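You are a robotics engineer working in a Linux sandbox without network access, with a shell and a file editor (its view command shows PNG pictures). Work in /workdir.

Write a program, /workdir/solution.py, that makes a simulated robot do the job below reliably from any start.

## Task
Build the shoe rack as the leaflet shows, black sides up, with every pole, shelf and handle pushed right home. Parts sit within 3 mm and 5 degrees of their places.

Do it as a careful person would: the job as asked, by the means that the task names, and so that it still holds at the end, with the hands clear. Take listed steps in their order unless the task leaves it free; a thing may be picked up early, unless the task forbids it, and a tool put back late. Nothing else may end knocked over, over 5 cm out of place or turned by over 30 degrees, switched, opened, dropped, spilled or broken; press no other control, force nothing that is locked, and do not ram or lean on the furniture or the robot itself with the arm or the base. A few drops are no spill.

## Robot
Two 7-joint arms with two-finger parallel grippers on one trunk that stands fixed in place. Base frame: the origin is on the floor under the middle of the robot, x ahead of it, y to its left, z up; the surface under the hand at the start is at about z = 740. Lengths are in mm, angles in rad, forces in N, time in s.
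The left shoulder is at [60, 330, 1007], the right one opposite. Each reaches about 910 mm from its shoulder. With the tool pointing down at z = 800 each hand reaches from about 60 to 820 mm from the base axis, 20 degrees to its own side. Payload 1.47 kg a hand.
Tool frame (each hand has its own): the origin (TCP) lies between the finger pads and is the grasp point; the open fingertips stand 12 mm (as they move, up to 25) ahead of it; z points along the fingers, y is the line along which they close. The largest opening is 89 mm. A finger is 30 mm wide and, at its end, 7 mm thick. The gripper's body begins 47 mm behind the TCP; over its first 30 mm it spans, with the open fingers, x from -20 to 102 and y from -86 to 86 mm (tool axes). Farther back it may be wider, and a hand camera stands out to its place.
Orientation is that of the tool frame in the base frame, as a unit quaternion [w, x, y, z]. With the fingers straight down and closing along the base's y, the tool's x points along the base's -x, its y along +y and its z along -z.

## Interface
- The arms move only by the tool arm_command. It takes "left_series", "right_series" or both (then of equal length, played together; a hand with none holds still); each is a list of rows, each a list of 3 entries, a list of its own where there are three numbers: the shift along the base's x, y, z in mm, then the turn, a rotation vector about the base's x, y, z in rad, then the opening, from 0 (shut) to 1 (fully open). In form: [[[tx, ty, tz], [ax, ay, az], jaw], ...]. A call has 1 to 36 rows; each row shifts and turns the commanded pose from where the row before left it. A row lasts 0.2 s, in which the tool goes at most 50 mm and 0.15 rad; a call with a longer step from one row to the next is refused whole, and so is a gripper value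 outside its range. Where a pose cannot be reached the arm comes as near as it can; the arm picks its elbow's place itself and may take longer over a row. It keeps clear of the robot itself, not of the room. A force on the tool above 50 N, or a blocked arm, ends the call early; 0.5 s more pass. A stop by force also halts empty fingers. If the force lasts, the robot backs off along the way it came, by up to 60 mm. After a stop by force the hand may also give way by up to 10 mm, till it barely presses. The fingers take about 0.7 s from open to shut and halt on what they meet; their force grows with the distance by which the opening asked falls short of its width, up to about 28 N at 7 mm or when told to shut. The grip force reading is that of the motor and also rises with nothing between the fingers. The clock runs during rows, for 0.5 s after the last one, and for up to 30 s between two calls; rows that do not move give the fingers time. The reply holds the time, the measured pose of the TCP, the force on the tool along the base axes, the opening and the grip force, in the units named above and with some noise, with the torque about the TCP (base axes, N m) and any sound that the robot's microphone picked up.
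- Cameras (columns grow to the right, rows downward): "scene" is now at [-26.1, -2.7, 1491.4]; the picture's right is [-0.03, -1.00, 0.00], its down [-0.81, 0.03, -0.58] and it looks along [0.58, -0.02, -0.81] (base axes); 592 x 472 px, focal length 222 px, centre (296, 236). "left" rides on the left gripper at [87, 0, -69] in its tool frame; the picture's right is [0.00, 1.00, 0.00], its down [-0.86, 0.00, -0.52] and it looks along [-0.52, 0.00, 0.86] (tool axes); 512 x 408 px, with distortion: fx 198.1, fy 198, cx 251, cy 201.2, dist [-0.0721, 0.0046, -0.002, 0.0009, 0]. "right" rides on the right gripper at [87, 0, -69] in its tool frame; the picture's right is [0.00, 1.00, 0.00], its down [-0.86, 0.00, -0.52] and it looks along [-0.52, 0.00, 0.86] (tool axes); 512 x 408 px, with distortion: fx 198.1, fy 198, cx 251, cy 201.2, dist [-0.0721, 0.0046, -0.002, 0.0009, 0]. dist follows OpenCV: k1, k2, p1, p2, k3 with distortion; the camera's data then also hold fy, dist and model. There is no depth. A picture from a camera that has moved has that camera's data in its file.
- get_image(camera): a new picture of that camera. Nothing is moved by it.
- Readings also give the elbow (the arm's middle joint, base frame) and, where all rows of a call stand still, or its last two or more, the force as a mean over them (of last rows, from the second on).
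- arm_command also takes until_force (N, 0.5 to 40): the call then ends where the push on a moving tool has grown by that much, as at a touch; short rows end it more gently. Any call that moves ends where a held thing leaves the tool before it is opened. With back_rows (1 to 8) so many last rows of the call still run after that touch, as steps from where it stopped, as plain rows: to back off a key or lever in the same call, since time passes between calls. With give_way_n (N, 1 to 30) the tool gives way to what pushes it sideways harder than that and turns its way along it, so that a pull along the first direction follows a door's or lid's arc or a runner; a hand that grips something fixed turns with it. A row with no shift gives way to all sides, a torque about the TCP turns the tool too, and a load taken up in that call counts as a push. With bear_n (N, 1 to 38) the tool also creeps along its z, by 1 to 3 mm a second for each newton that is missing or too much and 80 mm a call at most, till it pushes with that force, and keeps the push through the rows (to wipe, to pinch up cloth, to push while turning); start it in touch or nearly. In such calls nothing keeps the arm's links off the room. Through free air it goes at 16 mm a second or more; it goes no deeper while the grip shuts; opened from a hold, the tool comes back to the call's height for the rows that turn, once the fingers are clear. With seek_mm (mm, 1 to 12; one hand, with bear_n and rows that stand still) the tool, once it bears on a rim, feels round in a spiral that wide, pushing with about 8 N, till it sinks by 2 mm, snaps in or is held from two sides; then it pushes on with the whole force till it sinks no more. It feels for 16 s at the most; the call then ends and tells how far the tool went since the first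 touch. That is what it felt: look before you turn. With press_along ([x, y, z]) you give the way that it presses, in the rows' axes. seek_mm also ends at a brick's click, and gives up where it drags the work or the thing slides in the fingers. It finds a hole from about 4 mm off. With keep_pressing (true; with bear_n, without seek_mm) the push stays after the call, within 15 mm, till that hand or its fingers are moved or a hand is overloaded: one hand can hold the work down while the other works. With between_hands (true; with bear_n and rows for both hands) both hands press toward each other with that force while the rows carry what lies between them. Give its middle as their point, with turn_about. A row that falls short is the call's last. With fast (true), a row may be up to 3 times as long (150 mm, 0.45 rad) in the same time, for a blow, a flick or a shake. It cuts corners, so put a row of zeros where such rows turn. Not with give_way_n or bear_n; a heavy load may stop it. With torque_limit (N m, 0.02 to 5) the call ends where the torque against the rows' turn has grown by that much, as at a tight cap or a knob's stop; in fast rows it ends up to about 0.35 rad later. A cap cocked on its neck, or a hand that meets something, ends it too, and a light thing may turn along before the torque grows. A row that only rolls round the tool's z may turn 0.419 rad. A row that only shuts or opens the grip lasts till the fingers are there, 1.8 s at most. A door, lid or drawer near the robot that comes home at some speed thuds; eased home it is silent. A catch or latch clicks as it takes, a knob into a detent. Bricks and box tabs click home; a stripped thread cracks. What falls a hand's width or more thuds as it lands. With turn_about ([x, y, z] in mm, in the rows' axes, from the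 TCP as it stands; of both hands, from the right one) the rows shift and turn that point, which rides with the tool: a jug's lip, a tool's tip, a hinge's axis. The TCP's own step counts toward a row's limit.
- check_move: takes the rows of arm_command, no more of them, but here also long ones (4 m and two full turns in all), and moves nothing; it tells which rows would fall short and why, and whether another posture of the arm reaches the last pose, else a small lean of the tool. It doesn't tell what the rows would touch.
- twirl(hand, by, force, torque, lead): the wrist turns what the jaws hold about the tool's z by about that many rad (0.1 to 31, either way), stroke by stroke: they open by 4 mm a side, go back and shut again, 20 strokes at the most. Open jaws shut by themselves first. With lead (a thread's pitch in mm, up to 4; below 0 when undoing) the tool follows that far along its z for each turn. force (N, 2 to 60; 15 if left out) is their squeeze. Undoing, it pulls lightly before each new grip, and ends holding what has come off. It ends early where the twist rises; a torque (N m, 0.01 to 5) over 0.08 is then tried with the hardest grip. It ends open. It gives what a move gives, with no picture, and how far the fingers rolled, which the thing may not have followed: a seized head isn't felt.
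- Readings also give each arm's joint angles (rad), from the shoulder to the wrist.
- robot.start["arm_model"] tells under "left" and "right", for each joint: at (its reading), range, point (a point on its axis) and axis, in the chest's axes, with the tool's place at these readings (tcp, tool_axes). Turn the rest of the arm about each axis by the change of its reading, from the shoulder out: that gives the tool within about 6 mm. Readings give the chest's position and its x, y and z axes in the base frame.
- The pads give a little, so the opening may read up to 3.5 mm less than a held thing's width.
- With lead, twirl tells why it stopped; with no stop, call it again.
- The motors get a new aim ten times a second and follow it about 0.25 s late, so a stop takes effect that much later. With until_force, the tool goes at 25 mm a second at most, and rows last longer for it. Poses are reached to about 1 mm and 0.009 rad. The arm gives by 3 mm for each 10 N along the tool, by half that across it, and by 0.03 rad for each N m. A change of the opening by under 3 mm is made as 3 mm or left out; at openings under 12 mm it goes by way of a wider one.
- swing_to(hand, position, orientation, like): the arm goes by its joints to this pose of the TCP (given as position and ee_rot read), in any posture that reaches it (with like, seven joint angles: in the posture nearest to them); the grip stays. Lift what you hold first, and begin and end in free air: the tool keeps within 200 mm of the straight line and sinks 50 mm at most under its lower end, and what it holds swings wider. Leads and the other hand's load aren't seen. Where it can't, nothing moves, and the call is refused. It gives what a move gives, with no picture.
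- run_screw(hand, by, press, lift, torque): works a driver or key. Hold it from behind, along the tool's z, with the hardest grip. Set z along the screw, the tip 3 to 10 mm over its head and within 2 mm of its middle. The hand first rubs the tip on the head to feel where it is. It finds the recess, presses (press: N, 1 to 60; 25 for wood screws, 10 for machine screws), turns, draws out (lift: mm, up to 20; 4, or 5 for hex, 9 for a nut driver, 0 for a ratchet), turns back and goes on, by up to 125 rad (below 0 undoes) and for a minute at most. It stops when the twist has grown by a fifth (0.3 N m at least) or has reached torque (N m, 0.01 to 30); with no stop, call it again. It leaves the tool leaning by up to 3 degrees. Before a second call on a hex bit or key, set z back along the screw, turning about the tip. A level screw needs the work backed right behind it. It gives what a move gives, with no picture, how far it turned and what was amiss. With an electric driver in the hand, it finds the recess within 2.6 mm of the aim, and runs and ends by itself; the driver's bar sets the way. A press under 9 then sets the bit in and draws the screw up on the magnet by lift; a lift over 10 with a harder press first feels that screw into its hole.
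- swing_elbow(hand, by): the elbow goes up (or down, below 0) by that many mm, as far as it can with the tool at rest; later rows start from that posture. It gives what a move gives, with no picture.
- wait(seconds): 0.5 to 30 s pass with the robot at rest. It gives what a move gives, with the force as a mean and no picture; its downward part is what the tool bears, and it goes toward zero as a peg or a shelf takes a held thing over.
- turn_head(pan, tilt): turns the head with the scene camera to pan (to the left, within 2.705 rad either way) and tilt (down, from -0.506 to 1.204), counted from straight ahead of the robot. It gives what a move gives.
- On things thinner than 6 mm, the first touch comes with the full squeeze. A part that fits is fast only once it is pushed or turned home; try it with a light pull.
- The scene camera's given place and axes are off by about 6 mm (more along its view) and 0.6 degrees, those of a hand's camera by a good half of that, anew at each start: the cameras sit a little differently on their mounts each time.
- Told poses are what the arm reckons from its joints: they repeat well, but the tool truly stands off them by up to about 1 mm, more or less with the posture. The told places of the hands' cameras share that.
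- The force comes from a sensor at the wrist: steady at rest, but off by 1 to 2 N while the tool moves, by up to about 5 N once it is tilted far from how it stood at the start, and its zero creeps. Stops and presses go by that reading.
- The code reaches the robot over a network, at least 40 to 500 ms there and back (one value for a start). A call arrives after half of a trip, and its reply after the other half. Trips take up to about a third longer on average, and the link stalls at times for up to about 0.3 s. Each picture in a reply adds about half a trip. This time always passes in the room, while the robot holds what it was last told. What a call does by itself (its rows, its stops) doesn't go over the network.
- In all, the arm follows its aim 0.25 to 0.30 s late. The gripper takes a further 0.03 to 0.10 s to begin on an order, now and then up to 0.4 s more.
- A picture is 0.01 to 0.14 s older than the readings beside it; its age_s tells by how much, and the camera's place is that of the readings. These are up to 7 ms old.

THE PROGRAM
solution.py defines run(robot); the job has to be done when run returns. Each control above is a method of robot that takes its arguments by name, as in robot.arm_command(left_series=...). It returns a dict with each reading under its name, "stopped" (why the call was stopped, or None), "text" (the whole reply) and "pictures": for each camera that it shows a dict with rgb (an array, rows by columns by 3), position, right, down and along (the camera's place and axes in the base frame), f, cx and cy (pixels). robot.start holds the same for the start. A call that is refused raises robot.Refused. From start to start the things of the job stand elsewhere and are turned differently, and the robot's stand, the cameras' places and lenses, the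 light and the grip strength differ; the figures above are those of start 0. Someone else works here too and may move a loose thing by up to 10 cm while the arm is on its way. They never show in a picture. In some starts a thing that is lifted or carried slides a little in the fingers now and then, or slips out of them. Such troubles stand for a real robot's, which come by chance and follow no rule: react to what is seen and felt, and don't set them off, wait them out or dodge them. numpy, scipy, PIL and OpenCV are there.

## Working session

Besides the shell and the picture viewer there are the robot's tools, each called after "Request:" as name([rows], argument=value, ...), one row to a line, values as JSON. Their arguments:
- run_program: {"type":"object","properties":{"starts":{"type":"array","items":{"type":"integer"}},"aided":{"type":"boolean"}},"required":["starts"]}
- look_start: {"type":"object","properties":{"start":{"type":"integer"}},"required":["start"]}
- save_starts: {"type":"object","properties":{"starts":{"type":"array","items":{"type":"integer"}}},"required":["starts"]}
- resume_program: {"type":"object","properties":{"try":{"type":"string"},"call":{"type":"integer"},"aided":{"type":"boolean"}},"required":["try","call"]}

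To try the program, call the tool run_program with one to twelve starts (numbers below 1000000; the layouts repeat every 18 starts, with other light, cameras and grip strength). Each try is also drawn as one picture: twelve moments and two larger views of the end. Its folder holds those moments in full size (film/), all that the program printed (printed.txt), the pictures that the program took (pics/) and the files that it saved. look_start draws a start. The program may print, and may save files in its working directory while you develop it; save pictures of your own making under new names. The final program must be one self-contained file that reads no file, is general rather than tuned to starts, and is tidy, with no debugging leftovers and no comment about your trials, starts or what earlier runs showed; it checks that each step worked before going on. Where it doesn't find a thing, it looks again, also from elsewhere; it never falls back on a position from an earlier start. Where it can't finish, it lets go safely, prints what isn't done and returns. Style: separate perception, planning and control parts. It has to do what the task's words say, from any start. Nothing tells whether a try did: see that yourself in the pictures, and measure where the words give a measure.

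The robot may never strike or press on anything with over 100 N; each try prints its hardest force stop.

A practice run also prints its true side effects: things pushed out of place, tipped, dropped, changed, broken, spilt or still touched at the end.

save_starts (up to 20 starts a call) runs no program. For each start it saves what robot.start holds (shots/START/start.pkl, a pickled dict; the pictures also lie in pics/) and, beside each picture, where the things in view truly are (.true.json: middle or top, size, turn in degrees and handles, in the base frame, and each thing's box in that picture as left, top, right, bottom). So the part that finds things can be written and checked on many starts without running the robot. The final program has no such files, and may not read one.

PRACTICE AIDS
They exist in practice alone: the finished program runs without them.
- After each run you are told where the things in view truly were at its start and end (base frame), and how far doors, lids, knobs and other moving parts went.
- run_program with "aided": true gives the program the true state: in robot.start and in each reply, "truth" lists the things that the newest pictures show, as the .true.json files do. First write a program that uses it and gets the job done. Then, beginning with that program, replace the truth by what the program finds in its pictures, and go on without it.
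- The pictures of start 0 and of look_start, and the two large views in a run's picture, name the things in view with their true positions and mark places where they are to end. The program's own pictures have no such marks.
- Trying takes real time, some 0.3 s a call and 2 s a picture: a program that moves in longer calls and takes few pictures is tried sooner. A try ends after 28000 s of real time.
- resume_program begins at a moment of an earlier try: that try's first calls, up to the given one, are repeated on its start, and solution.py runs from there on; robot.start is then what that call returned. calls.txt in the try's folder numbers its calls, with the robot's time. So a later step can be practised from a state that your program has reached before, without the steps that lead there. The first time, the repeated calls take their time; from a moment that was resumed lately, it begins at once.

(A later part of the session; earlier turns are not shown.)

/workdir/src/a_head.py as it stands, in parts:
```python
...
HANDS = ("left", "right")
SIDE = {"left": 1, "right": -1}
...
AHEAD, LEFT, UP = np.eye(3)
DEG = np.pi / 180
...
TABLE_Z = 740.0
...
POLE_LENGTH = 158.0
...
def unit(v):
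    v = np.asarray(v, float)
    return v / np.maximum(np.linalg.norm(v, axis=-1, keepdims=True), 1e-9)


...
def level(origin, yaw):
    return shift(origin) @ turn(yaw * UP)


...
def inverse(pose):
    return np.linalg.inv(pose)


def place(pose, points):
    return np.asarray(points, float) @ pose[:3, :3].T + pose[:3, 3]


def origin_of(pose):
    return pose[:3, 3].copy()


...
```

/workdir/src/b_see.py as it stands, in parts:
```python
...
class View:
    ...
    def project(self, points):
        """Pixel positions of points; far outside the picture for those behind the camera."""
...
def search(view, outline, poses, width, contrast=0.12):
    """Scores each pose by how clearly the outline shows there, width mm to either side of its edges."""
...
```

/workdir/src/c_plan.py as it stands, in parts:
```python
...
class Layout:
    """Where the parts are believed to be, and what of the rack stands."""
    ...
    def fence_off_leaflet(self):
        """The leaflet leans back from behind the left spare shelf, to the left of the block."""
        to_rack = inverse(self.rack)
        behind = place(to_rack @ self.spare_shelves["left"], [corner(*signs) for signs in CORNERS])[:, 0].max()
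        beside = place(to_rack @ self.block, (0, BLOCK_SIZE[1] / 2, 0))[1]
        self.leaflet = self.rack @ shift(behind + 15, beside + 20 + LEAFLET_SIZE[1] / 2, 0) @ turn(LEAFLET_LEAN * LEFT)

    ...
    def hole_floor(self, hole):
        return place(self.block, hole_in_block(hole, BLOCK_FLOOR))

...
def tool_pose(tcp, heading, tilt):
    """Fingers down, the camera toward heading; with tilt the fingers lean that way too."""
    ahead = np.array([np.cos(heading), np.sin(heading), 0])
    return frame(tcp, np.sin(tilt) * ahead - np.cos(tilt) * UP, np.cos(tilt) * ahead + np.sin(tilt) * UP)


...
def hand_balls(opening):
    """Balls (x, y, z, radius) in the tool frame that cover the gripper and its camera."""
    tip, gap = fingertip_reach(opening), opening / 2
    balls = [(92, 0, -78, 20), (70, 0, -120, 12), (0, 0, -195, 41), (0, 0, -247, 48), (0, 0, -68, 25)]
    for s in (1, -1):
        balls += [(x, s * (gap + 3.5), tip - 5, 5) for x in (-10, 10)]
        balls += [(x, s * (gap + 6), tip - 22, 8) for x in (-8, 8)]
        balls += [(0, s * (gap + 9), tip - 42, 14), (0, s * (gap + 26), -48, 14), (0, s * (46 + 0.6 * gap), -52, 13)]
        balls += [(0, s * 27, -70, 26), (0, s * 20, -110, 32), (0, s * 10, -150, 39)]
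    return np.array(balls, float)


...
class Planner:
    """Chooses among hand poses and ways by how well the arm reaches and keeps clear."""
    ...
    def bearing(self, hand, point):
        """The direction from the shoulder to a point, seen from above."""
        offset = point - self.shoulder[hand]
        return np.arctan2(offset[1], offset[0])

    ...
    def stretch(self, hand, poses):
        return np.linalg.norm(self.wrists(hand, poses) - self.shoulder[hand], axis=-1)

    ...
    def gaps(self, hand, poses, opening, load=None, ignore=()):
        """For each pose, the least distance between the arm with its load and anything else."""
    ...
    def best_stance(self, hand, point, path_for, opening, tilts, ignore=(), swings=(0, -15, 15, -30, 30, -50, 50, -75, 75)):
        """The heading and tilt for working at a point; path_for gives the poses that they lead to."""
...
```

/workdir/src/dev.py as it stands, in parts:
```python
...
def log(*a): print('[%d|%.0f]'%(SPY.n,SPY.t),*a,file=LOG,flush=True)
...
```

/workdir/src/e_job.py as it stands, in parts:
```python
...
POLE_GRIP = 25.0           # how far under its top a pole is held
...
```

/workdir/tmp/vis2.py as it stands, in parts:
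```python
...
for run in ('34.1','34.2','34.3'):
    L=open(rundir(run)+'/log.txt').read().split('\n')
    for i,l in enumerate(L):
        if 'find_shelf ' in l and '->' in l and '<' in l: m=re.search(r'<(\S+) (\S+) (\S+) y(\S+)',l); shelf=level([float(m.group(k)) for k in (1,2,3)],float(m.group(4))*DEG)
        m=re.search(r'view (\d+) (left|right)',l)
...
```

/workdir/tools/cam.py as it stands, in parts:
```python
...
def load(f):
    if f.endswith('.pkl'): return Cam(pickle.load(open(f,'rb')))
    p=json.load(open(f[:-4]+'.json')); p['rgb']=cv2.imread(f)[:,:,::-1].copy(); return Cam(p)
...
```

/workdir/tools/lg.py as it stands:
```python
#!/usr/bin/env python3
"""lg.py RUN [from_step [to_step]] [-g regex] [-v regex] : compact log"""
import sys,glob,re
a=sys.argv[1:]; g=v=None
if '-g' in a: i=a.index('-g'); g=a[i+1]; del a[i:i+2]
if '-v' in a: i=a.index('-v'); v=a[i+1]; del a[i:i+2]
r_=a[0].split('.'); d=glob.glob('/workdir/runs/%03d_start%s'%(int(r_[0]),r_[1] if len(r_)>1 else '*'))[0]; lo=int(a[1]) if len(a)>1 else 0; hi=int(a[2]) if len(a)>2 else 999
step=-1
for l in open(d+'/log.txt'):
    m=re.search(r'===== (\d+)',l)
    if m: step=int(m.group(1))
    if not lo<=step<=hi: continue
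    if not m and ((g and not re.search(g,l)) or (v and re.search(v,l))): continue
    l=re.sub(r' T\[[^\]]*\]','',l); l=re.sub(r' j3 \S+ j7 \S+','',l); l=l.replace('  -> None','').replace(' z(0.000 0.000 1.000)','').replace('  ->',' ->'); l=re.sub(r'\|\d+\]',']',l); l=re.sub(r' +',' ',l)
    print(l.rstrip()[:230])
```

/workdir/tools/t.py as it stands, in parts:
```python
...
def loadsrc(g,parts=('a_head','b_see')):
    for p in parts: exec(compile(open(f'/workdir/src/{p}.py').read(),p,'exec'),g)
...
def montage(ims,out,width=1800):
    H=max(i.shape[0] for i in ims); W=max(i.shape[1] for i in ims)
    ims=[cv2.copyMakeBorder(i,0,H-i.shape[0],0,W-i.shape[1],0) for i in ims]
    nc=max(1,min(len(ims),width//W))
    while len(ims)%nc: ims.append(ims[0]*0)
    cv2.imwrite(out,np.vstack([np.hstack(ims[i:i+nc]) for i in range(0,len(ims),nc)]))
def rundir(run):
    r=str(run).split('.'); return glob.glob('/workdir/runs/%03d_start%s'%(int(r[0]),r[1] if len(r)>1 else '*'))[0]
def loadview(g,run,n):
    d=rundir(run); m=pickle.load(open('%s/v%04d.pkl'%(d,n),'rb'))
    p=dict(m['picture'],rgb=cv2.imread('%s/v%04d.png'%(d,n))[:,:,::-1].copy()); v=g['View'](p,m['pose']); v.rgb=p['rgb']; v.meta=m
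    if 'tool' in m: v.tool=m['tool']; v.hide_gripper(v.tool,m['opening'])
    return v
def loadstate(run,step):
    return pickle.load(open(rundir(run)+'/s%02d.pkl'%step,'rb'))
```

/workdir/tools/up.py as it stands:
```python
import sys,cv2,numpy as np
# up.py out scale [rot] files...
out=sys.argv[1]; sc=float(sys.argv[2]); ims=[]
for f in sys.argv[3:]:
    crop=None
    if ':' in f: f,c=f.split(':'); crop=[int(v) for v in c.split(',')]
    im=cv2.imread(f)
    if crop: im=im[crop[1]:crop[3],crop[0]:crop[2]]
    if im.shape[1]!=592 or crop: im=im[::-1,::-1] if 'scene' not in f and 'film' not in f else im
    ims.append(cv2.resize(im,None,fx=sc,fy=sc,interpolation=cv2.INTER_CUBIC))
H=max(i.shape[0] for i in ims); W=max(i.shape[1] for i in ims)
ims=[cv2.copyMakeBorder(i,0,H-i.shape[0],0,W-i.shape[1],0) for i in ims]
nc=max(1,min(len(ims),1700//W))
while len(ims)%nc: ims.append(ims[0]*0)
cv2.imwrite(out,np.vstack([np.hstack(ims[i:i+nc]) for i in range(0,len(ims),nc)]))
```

Request:
resume_program(try="034_start1", call=240, aided=true)

```text
start 1: the program ran to its end; ended at 617 s after 149 calls; force stops 0; side effects: none; picture: runs/035_start1/film.png
truly, at the start (base frame, mm): cloth shelf middle [529.0, -8.0, 763.0], turned -88.0 degrees; cloth shelf middle [494.0, 447.0, 763.0], turned 0.0 degrees; cloth shelf middle [534.0, -512.0, 763.0], turned 0.0 degrees; steel pole middle [695.0, 181.0, 825.0], turned -92.0 degrees; steel pole middle [696.0, 131.0, 825.0], turned -92.0 degrees; steel pole middle [692.0, 83.0, 825.0], turned -92.0 degrees; steel pole middle [690.0, 33.0, 825.0], turned -92.0 degrees; sleeved panel middle [543.0, 250.0, 812.0], turned -90.0 degrees; sleeved panel middle [654.0, -283.0, 812.0], turned -83.0 degrees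; steel pole middle [689.0, -17.0, 825.0], turned -92.0 degrees; steel pole middle [690.0, -65.0, 825.0], turned -92.0 degrees; steel pole middle [689.0, -119.0, 825.0], turned -92.0 degrees; steel pole middle [687.0, -167.0, 825.0], turned -92.0 degrees; sleeved panel middle [543.0, 300.0, 812.0], turned -90.0 degrees; sleeved panel middle [660.0, -333.0, 812.0], turned -83.0 degrees; rack handle middle [346.0, 129.0, 748.0], turned 3.0 degrees
truly, at the end (base frame, mm): cloth shelf middle [532.0, -12.0, 763.0], turned -88.0 degrees; cloth shelf middle [532.0, -12.0, 935.0], turned -88.0 degrees; cloth shelf middle [534.0, -512.0, 763.0], turned 0.0 degrees; steel pole middle [696.0, 180.0, 825.0], turned -92.0 degrees; steel pole middle [423.0, 187.0, 1020.0], turned -126.0 degrees; steel pole middle [626.0, 194.0, 848.0], turned -33.0 degrees; sleeved panel middle [525.0, 190.0, 846.0], turned -88.0 degrees; sleeved panel middle [540.0, -214.0, 846.0], turned -88.0 degrees; steel pole middle [640.0, -211.0, 849.0], turned -152.0 degrees; steel pole middle [691.0, -120.0, 825.0], turned -92.0 degrees; steel pole middle [690.0, -168.0, 825.0], turned -92.0 degrees; sleeved panel middle [543.0, 300.0, 812.0], turned -90.0 degrees; sleeved panel middle [660.0, -333.0, 812.0], turned -83.0 degrees; rack handle middle [346.0, 129.0, 748.0], turned 3.0 degrees; rack handle middle [347.0, -142.0, 748.0], turned 3.0 degrees
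(step 11 call 364) rear left pole on shelf 2: no pole came between the fingers
(step 11 call 370) rear left pole on shelf 2: no pole came between the fingers
(step 11 call 376) rear left pole on shelf 2: no pole came between the fingers
(step 11 call 382) rear left pole on shelf 2: no pole came between the fingers
(step 11 call 388) rear left pole on shelf 2: no pole came between the fingers
NOT DONE ['rear left pole on shelf 2']
calls 389 clock 616.7 cpu 3
```

```bash
cd /workdir; tools/lg.py 35 9 9 -g 'swing|raise|EXC|>>|press_home|touch' | head -30| cut -c1-200; tools/lg.py 35 11 11  | head -24| cut -c1-220; tools/lg.py 34.1 1 1 -g 'find_on_table|solve_m|view' | cut -c1-200
```

```text
[240] ===== 9 shelf 2
[248] >> left hand out of reach, approached as far as the arm can: row 1
[248] raise_elbow left at <371.0 309.7 1158.0 y1.52 z(0.170 -0.024 -0.985)> F[ 0. -0.2 0.1] o60.1 sw24
[250] >> left hand out of reach, approached as far as the arm can: row 1
[250] raise_elbow left at <299.1 428.6 1180.2 y22.49 z(-0.006 0.001 -1.000)> F[ 0. -0.3 -0.1] o60.1 sw36
[251] swing_to left at <300.2 428.6 1180.4 y22.15 z(-0.004 0.001 -1.000)> F[-0.6 -0.5 0.2] o60.1 sw0
[254] >> left hand out of reach, approached as far as the arm can: row 1
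[254] raise_elbow left at <269.9 427.6 890.0 y89.84 z(0.002 0.259 -0.966)> F[-0.3 -0.7 0.2] o60.1 sw-18
[261] touch -> True left at <288.5 446.0 787.2 y90.25 z(0.127 0.003 -0.992)> F[-0.3 -0.4 0.7] o20.9 sw1
[263] touch -> True left at <288.6 446.2 787.2 y90.25 z(0.127 0.003 -0.992)> F[-0.3 0. 0.6] o16.8 sw1
[279] touch -> True left at <525.5 193.7 968.9 y1.84 z(0.006 -0.116 -0.993)> F[-0.3 0. 0.2] o12.7 sw0
[280] touch -> False left at <526.3 193.5 968.4 y1.84 z(0.006 -0.116 -0.993)> F[-0.3 0. 7.6] o12.7 sw0
[287] touch -> True right at <551.1 -209.3 980.1 y14.49 z(0.082 0.020 -0.996)> F[ 0.8 -0.6 -0.3] o0.0 sw1
[297] press_home -> 1.403
[300] touch -> True left at <536.4 189.8 981.1 y-16.45 z(0.081 -0.028 -0.996)> F[-0.2 -0.4 0.5] o0.0 sw0
[310] press_home -> 1.011
[312] touch -> True right at <550.9 -207.9 972.0 y13.90 z(0.088 0.025 -0.996)> F[ 0.8 -0.4 -0.7] o0.0 sw1
[321] press_home -> 0.416
[323] touch -> True left at <536.5 191.0 971.7 y-16.34 z(0.083 -0.024 -0.996)> F[-0.4 -0.4 1.1] o0.0 sw0
[331] press_home -> 0.310
[358] ===== 11 rear left pole on shelf 2
[359] grip -> 30.000 left at <420.2 187.7 1144.3 y-21.45 z(0.081 -0.032 -0.996)> F[-0.3 -0.2 -0.2] o30.0 sw-2
[359] best_stance -> (-0.229, 0.175)
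[359] route [(420, 187, 1184), (624, 199, 1184), (697, 182, 939)] gap 14 stretch 616
[360] travel left at <698.3 181.8 939.2 y-13.02 z(0.166 -0.039 -0.985)> F[0.4 0.3 0.2] o30.0 sw1
[361] view 361 left
[361] truth sh[532, -12, 934]|-88.0,0 po[423, 186, 1019]|-126.0,0
[363] grip -> 30.000 left at <698.0 181.2 886.0 y-13.02 z(0.166 -0.039 -0.985)> F[-0.4 -0.2 0.4] o30.0 sw1
[364] travel left at <697.2 179.9 938.7 y-13.02 z(0.170 -0.039 -0.985)> F[ 0.3 -0.3 -0.1] o30.0 sw1
[364] EXC Mishap('no pole came between the fingers')
[364] ===== 11 rear left pole on shelf 2
[365] grip -> 30.000 left at <697.2 180.2 939.4 y-13.02 z(0.172 -0.040 -0.984)> F[ 0. -0.4 0.1] o30.0 sw1
[365] best_stance -> (-0.231, 0.175)
[365] route [(697, 180, 939)] gap 14 stretch 561
[366] travel left at <697.2 180.2 939.4 y-13.02 z(0.172 -0.040 -0.984)> F[ 0.1 -0.5 0.1] o30.0 sw1
[367] view 367 left
[367] truth sh[531, -12, 934]|-88.0,0 po[423, 186, 1020]|-126.0,0
[369] grip -> 30.000 left at <697.0 180.5 886.3 y-13.02 z(0.170 -0.039 -0.985)> F[-0.3 -0.4 0.2] o30.0 sw1
[370] travel left at <696.1 181.4 939.4 y-13.49 z(0.173 -0.043 -0.984)> F[ 0.1 -0.4 0.8] o30.0 sw1
[370] EXC Mishap('no pole came between the fingers')
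[370] ===== 11 rear left pole on shelf 2
[371] grip -> 30.000 left at <696.1 181.6 939.0 y-13.50 z(0.172 -0.040 -0.984)> F[ 0.1 -0.5 0.5] o30.0 sw1
[371] best_stance -> (0.033, 0.175)
[371] route [(697, 181, 979), (697, 181, 979), (697, 181, 939)] gap 14 stretch 575
[3] ===== 1 checking the left camera
[8] view 8 left
[8] find_on_table -> (<529.5 -9.4 740.0 y1.81>, 0.898)
[12] view 12 left
[12] find_on_table -> (<531.9 -15.4 740.0 y1.87>, 0.556)
[18] view 18 left
[18] find_on_table -> (<528.0 5.8 740.0 y1.78>, 0.585)
[21] view 21 left
[21] find_on_table -> (<529.6 -4.6 740.0 y1.76>, 0.718)
[24] view 24 left
[24] find_on_table -> (<529.8 3.8 740.0 y1.75>, 0.700)
[24] solve_mount -> ([-1.3 1.8 1.7 0. -0. 0. ], <528.3 -8.0 740.0 y1.31>, 0.289)
[26] view 26 left
[26] find_on_table -> (<692.0 9.1 740.0 y-2.11>, 0.695)
[28] view 28 left
[28] find_on_table -> (<692.4 7.5 740.0 y-2.11>, 0.746)
[31] view 31 left
[31] find_on_table -> (<544.6 274.9 740.0 y-0.15>, 0.753)
```

```bash
cd /workdir; tools/lg.py 35 11 11  | tail -32 | grep -v truth| cut -c1-200; python3 tools/up.py tmp/a.png 1.6 runs/035_start1/v0361.png runs/035_start1/v0373.png  runs/035_start1/film/$(ls runs/035_start1/film | tail -4 | head -1) runs/035_start1/film/$(ls runs/035_start1/film | tail -1); ls runs/035_start1/film
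```

```text
[370] ===== 11 rear left pole on shelf 2
[371] grip -> 30.000 left at <696.1 181.6 939.0 y-13.50 z(0.172 -0.040 -0.984)> F[ 0.1 -0.5 0.5] o30.0 sw1
[371] best_stance -> (0.033, 0.175)
[371] route [(697, 181, 979), (697, 181, 979), (697, 181, 939)] gap 14 stretch 575
[372] travel left at <695.7 181.3 939.4 y1.86 z(0.177 0.003 -0.984)> F[ 0.2 -0.5 0.5] o30.0 sw-1
[373] view 373 left
[375] grip -> 30.000 left at <696.4 180.9 886.2 y1.74 z(0.175 0.003 -0.985)> F[-0.4 0.1 1.3] o30.0 sw-1
[376] travel left at <696.2 181.7 938.8 y1.86 z(0.177 0.003 -0.984)> F[ 0.1 -0.1 0.3] o30.0 sw-1
[376] EXC Mishap('no pole came between the fingers')
[376] ===== 11 rear left pole on shelf 2
[377] grip -> 30.000 left at <696.4 181.6 938.9 y1.86 z(0.177 0.003 -0.984)> F[ 0.2 -0.1 0.4] o30.0 sw-1
[377] best_stance -> (0.032, 0.175)
[377] route [(697, 181, 939)] gap 14 stretch 562
[378] travel left at <696.4 181.6 938.9 y1.86 z(0.177 0.003 -0.984)> F[ 0.2 -0.1 0.4] o30.0 sw-1
[379] view 379 left
[381] grip -> 30.000 left at <696.2 181.2 886.2 y1.86 z(0.175 0.003 -0.985)> F[-0.4 -0.1 0.6] o30.0 sw-1
[382] travel left at <696.6 181.2 938.5 y1.80 z(0.177 0.013 -0.984)> F[ 0. -0.3 0. ] o30.0 sw-1
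[382] EXC Mishap('no pole came between the fingers')
[382] ===== 11 rear left pole on shelf 2
[383] grip -> 30.000 left at <696.6 181.2 938.7 y1.80 z(0.177 0.013 -0.984)> F[ 0. -0.3 0.1] o30.0 sw-1
[383] best_stance -> (-0.230, 0.175)
[383] route [(697, 181, 979), (697, 181, 979), (697, 181, 939)] gap 14 stretch 575
[384] travel left at <696.6 181.4 938.1 y-13.13 z(0.168 -0.041 -0.985)> F[ 0.3 -0.4 0.3] o30.0 sw1
[385] view 385 left
[387] grip -> 30.000 left at <697.1 181.3 886.3 y-13.13 z(0.168 -0.041 -0.985)> F[-0.2 -0.1 1. ] o30.0 sw1
[388] travel left at <696.5 181.0 938.8 y-13.05 z(0.174 -0.038 -0.984)> F[ 0.1 -0.1 0.3] o30.0 sw1
[388] EXC Mishap('no pole came between the fingers')
[388] route [(628, 197, 1180), (300, 427, 1180), (300, 427, 1180)] gap 14 stretch 616
[389] travel left at <299.7 426.7 1179.8 y22.01 z(0.002 0.011 -1.000)> F[ 0.4 -0.1 0.2] o30.0 sw15
00_0s.png
01_26s.png
02_60s.png
03_83s.png
04_112s.png
05_159s.png
06_199s.png
07_275s.png
08_344s.png
09_426s.png
10_585s.png
11_617s.png
```

View /workdir/tmp/a.png

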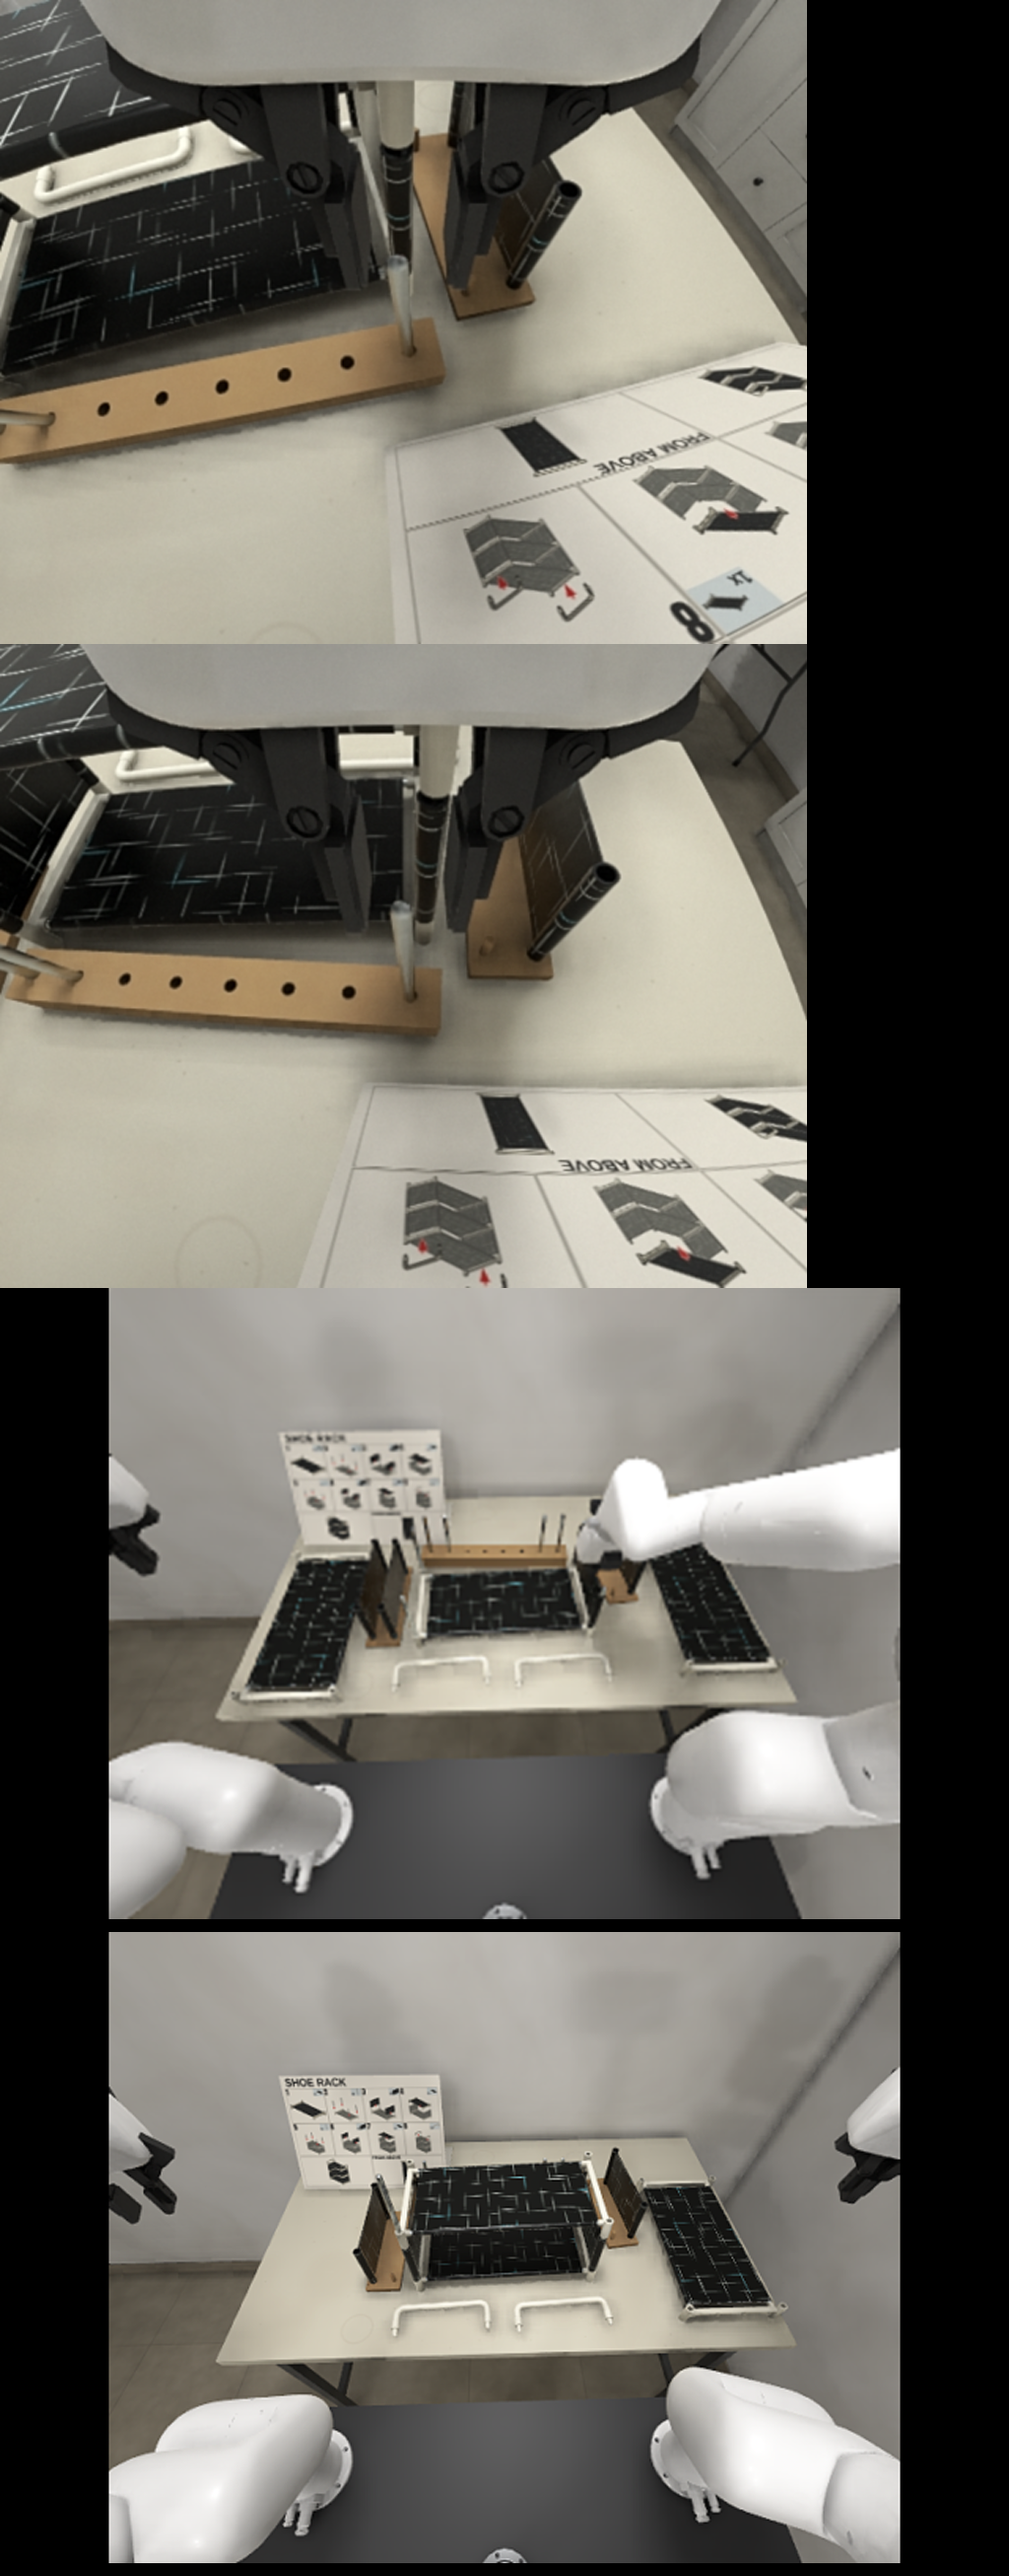

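```bash
cd /workdir; cat > tmp/hb.py <<'E'
import sys,re; sys.path.insert(0,'tools'); from t import *
G=globals(); loadsrc(G,('a_head','b_see','c_plan'))
def overlay(v,tool,opening,sc=6,R=55):
    b=hand_balls(opening); c=place(tool,b[:,:3]); uv=v.project(c); mid=v.project(place(tool,(0,0,-110))).astype(int)
    im=cv2.resize(v.rgb[:,:,::-1],None,fx=sc,fy=sc,interpolation=cv2.INTER_CUBIC); raw=im.copy()
    for (u,w),p,r in zip(uv,c,b[:,3]):
        d=np.linalg.norm(p-v.eye); e=v.project(p+unit(np.cross(p-v.eye,UP))*r); rr=np.hypot(e[0]-u,e[1]-w)
        cv2.circle(im,(int((u+.5)*sc),int((w+.5)*sc)),int(rr*sc),(0,0,255),1)
    x0,y0=np.maximum(mid-R,0); sl=np.s_[y0*sc:(y0+2*R)*sc,x0*sc:(x0+2*R)*sc]
    return [raw[sl],im[sl]]
ims=[]
v=loadview(G,'34.2',586); s=loadstate('34.2',18); 
L=[l for l in open(rundir('34.2')+'/log.txt') if 'right at' in l and int(l[1:l.index('|')])<586]; print(L[-1])
m=re.search(r'<(\S+) (\S+) (\S+) y(\S+)',L[-1]); tool=tool_pose([float(m.group(k)) for k in (1,2,3)],float(m.group(4))*DEG,0)
ims+=overlay(v,tool,0,7,60)
montage(ims,'tmp/a.png')
E
python3 tmp/hb.py
```

```text
[565|899] travel  -> None right at <298.3 -519.2 1180.0 y-38.17 z(0.001 0.002 -1.000)> F[ 0.1 -0.1  0.2] T[0.05, 0.04, 0.0] o0.0 j3 -0.22 j7 0.13 sw13
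```

View /workdir/tmp/a.png

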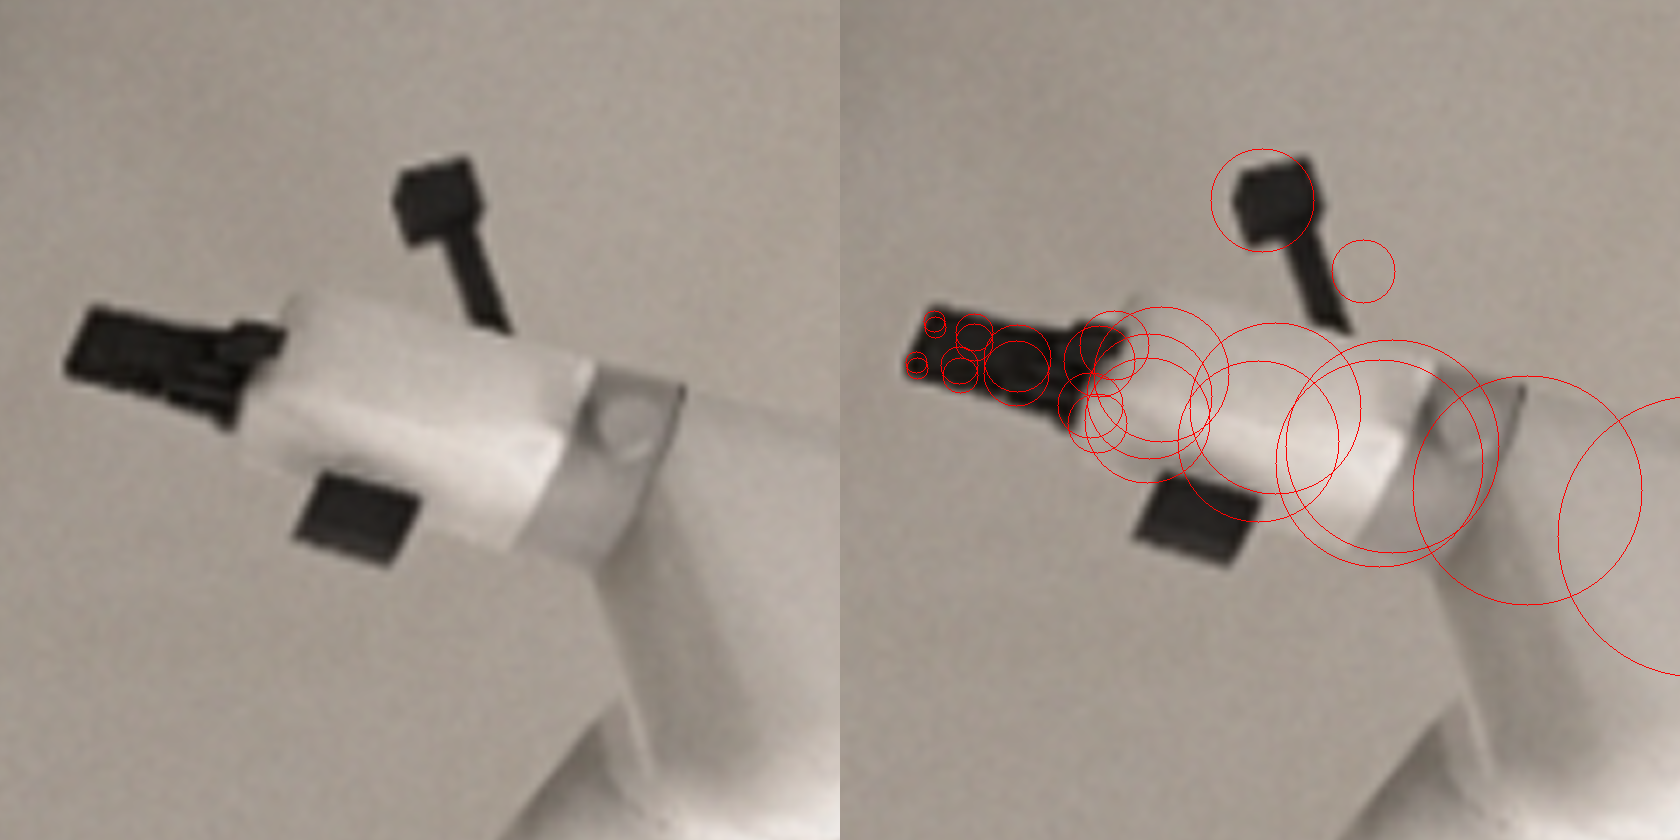

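```bash
cd /workdir; python3 - <<'E'
p='src/c_plan.py'; s=open(p).read()
s=s.replace("balls = [(92, 0, -78, 20), (70, 0, -120, 12), (0, 0, -195, 41), (0, 0, -247, 48), (0, 0, -68, 25)]","balls = [(92, 0, -80, 20), (60, 0, -106, 10), (0, 0, -195, 41), (0, 0, -247, 48), (0, 0, -68, 25)]")
s=s.replace("        balls += [(0, s * 27, -70, 26),","        balls += [(-43, s * 8, z, 15) for z in (-86, -106)]\n        balls += [(0, s * 27, -70, 26),")
open(p,'w').write(s)
E
cat > tools/sim.py <<'E'
import sys,re; sys.path.insert(0,'/workdir/tools'); from t import *
G=globals(); loadsrc(G,('a_head','b_see','c_plan','d_move','e_job'))
class R: pass
def truth_layout(n):
    r=R(); r.start=pickle.load(open(f'/workdir/shots/{n}/start.pkl','rb')); T=json.load(open(glob.glob(f'/workdir/shots/{n}/pics/*scene.true.json')[0]))
    T=T if isinstance(T,list) else T.get('things',T)
    get=lambda k:sorted([t for t in T if t['name'].endswith(k)],key=lambda t:-t['centre'][1])
    L=Layout(); sh=get('shelf'); lv=lambda t,yaw:level((t['centre'][0],t['centre'][1],TABLE_Z),yaw*DEG)
    L.rack=lv(sh[1],sh[1]['yaw']+90); L.spare_shelves={'left':lv(sh[0],sh[0]['yaw']+90),'right':lv(sh[2],sh[2]['yaw']-90)}
    po=get('pole'); c=np.mean([p['centre'] for p in po],axis=0); L.block=level((c[0],c[1],TABLE_Z),(po[0]['yaw']+90)*DEG)
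    pa=get('panel')
    for h,ps in (('left',pa[:2]),('right',pa[2:])):
        c=np.mean([p['centre'] for p in ps],axis=0); L.stands[h]=level((c[0],c[1],TABLE_Z),(ps[0]['yaw']+90)*DEG)
    L.fence_off_leaflet()
    return L,Planner(r,L),T
E
cat > tmp/pl.py <<'E'
import sys; sys.path.insert(0,'/workdir/tools'); from sim import *
for n in range(18):
    L,P,T=truth_layout(n); out=[]
    for storey in (0,1):
        for hand,x in itertools.product(HANDS,(-1,1)):
            own=[h for h in L.full_holes if (h<4)==(hand=='left')]; hole=min(own,key=lambda h:abs(h-3.5))
            def approach(heading,tilt):
                spot=L.hole_floor(hole)+(POLE_LENGTH-POLE_GRIP)*UP
                return [tool_pose(spot+rise*UP,heading,tilt) for rise in (60,0)]
            tilts=[t*DEG for t in (15,20,10,25,30,5,35,0)]
            st=P.best_stance(hand,L.hole_floor(hole),approach,30,tilts,[('hole',hole)]); a=np.array(approach(*st))
            out.append('%3.0f/%2.0f g%2.0f s%3.0f'%((st[0]-P.bearing(hand,L.hole_floor(hole)))/DEG,st[1]/DEG,P.gaps(hand,a,30,None,[('hole',hole)]).min(),P.stretch(hand,a).max()))
            L.full_holes.remove(hole); L.rack_poles.append((storey,(x,SIDE[hand])))
        L.top_level=1; L.rack_panels=[(0,1),(0,-1)]; L.full_slots={h:[1] for h in HANDS}; L.spare_shelves.pop('left',0)
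    print('%2d'%n,'d%3.0f'%place(inverse(L.rack),origin_of(L.block))[0],' | '.join(out))
E
python3 tmp/pl.py
```

```text
 0 d221 -30/20 g15 s598 | -50/15 g23 s605 |  50/15 g18 s575 |  50/15 g16 s563 | -50/15 g22 s581 |   0/15 g19 s535 |  75/15 g23 s580 |   0/15 g41 s525
 1 d162 -50/15 g20 s605 | -50/15 g19 s588 |  50/20 g19 s597 |  50/15 g21 s589 | -15/ 0 g 8 s616 | -15/ 0 g10 s605 | -50/ 0 g-6 s612 | -15/ 0 g-7 s597
 2 d162 -30/20 g15 s599 | -50/15 g23 s608 |  50/15 g19 s545 |  50/15 g17 s531 | -15/ 0 g-1 s628 | -15/ 0 g-3 s608 |  30/ 0 g 4 s562 | -50/ 0 g 5 s555
 3 d198 -50/15 g20 s596 | -50/15 g18 s579 |  50/15 g23 s598 |  50/15 g22 s575 | -50/15 g17 s567 |   0/10 g21 s555 |  30/15 g12 s540 |  30/15 g19 s522
 4 d193 -50/20 g19 s606 | -50/15 g21 s599 |  50/15 g21 s575 |  50/15 g20 s556 | -50/15 g19 s582 |   0/10 g20 s565 |  30/15 g10 s524 |   0/ 0 g16 s570
 5 d164 -50/15 g21 s571 | -50/15 g21 s551 |  50/15 g22 s572 |  50/15 g21 s552 | -15/ 0 g 3 s576 | -30/ 0 g 4 s562 |  15/ 0 g-1 s577 |  30/ 0 g-1 s563
 6 d216 -50/20 g19 s612 | -50/15 g20 s606 |  50/15 g21 s600 |  50/15 g20 s581 | -50/15 g18 s589 |   0/15 g24 s552 |  50/15 g18 s565 |   0/15 g25 s527
 7 d229 -30/20 g19 s600 | -30/15 g21 s583 |  50/15 g14 s609 |  50/15 g13 s609 | -15/ 5 g12 s586 |  50/ 0 g 0 s577 | -15/15 g 8 s590 |   0/15 g64 s594
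 8 d216 -50/20 g18 s612 | -50/20 g16 s597 |  50/15 g23 s593 |  50/15 g22 s569 | -50/15 g16 s599 |   0/15 g31 s566 |  50/15 g20 s548 |  30/10 g19 s535
 9 d178 -50/20 g19 s604 | -50/15 g22 s595 |  50/15 g21 s547 |  50/15 g19 s529 | -15/10 g 9 s575 |   0/ 0 g20 s602 |  30/ 0 g10 s558 |  30/ 0 g 6 s547
10 d196 -50/20 g18 s599 | -50/15 g19 s596 |  50/15 g23 s578 |  50/15 g22 s554 | -50/15 g17 s583 |   0/15 g24 s549 |  30/ 5 g15 s557 |   0/ 0 g 7 s560
11 d208 -30/30 g10 s598 | -30/20 g14 s606 |  50/15 g18 s554 |  75/15 g23 s568 | -50/20 g19 s602 |   0/15 g22 s571 |  75/15 g23 s560 |   0/10 g22 s527
12 d201 -50/15 g18 s608 | -50/15 g17 s596 |  30/15 g16 s606 |  50/15 g23 s595 | -50/15 g15 s587 |   0/15 g21 s557 |  30/10 g15 s576 |  15/15 g16 s530
13 d192 -30/20 g16 s602 | -30/15 g16 s592 |  50/15 g17 s601 |  50/15 g15 s592 | -15/ 0 g 3 s624 | -15/ 0 g-6 s602 |  50/15 g14 s585 |   0/15 g36 s558
14 d216 -50/20 g18 s603 | -50/15 g19 s599 |  50/15 g23 s604 |  50/15 g21 s582 | -50/15 g17 s585 |   0/15 g12 s551 |  50/15 g19 s563 |   0/15 g52 s523
15 d216 -50/20 g19 s601 | -50/15 g20 s596 |  50/15 g22 s583 |  50/15 g21 s562 | -50/15 g18 s581 |   0/15 g22 s544 |  50/15 g19 s545 |   0/15 g46 s506
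16 d195 -50/15 g22 s596 | -50/15 g22 s573 |  50/15 g21 s593 |  50/15 g19 s575 | -30/15 g12 s538 | -30/10 g17 s541 |  50/15 g17 s562 |   0/10 g22 s549
17 d192 -15/35 g 6 s603 | -30/30 g11 s598 |  50/15 g13 s593 |  50/15 g12 s593 | -15/10 g-4 s632 | -15/ 5 g-9 s624 | -50/15 g15 s596 |   0/15 g33 s578
```

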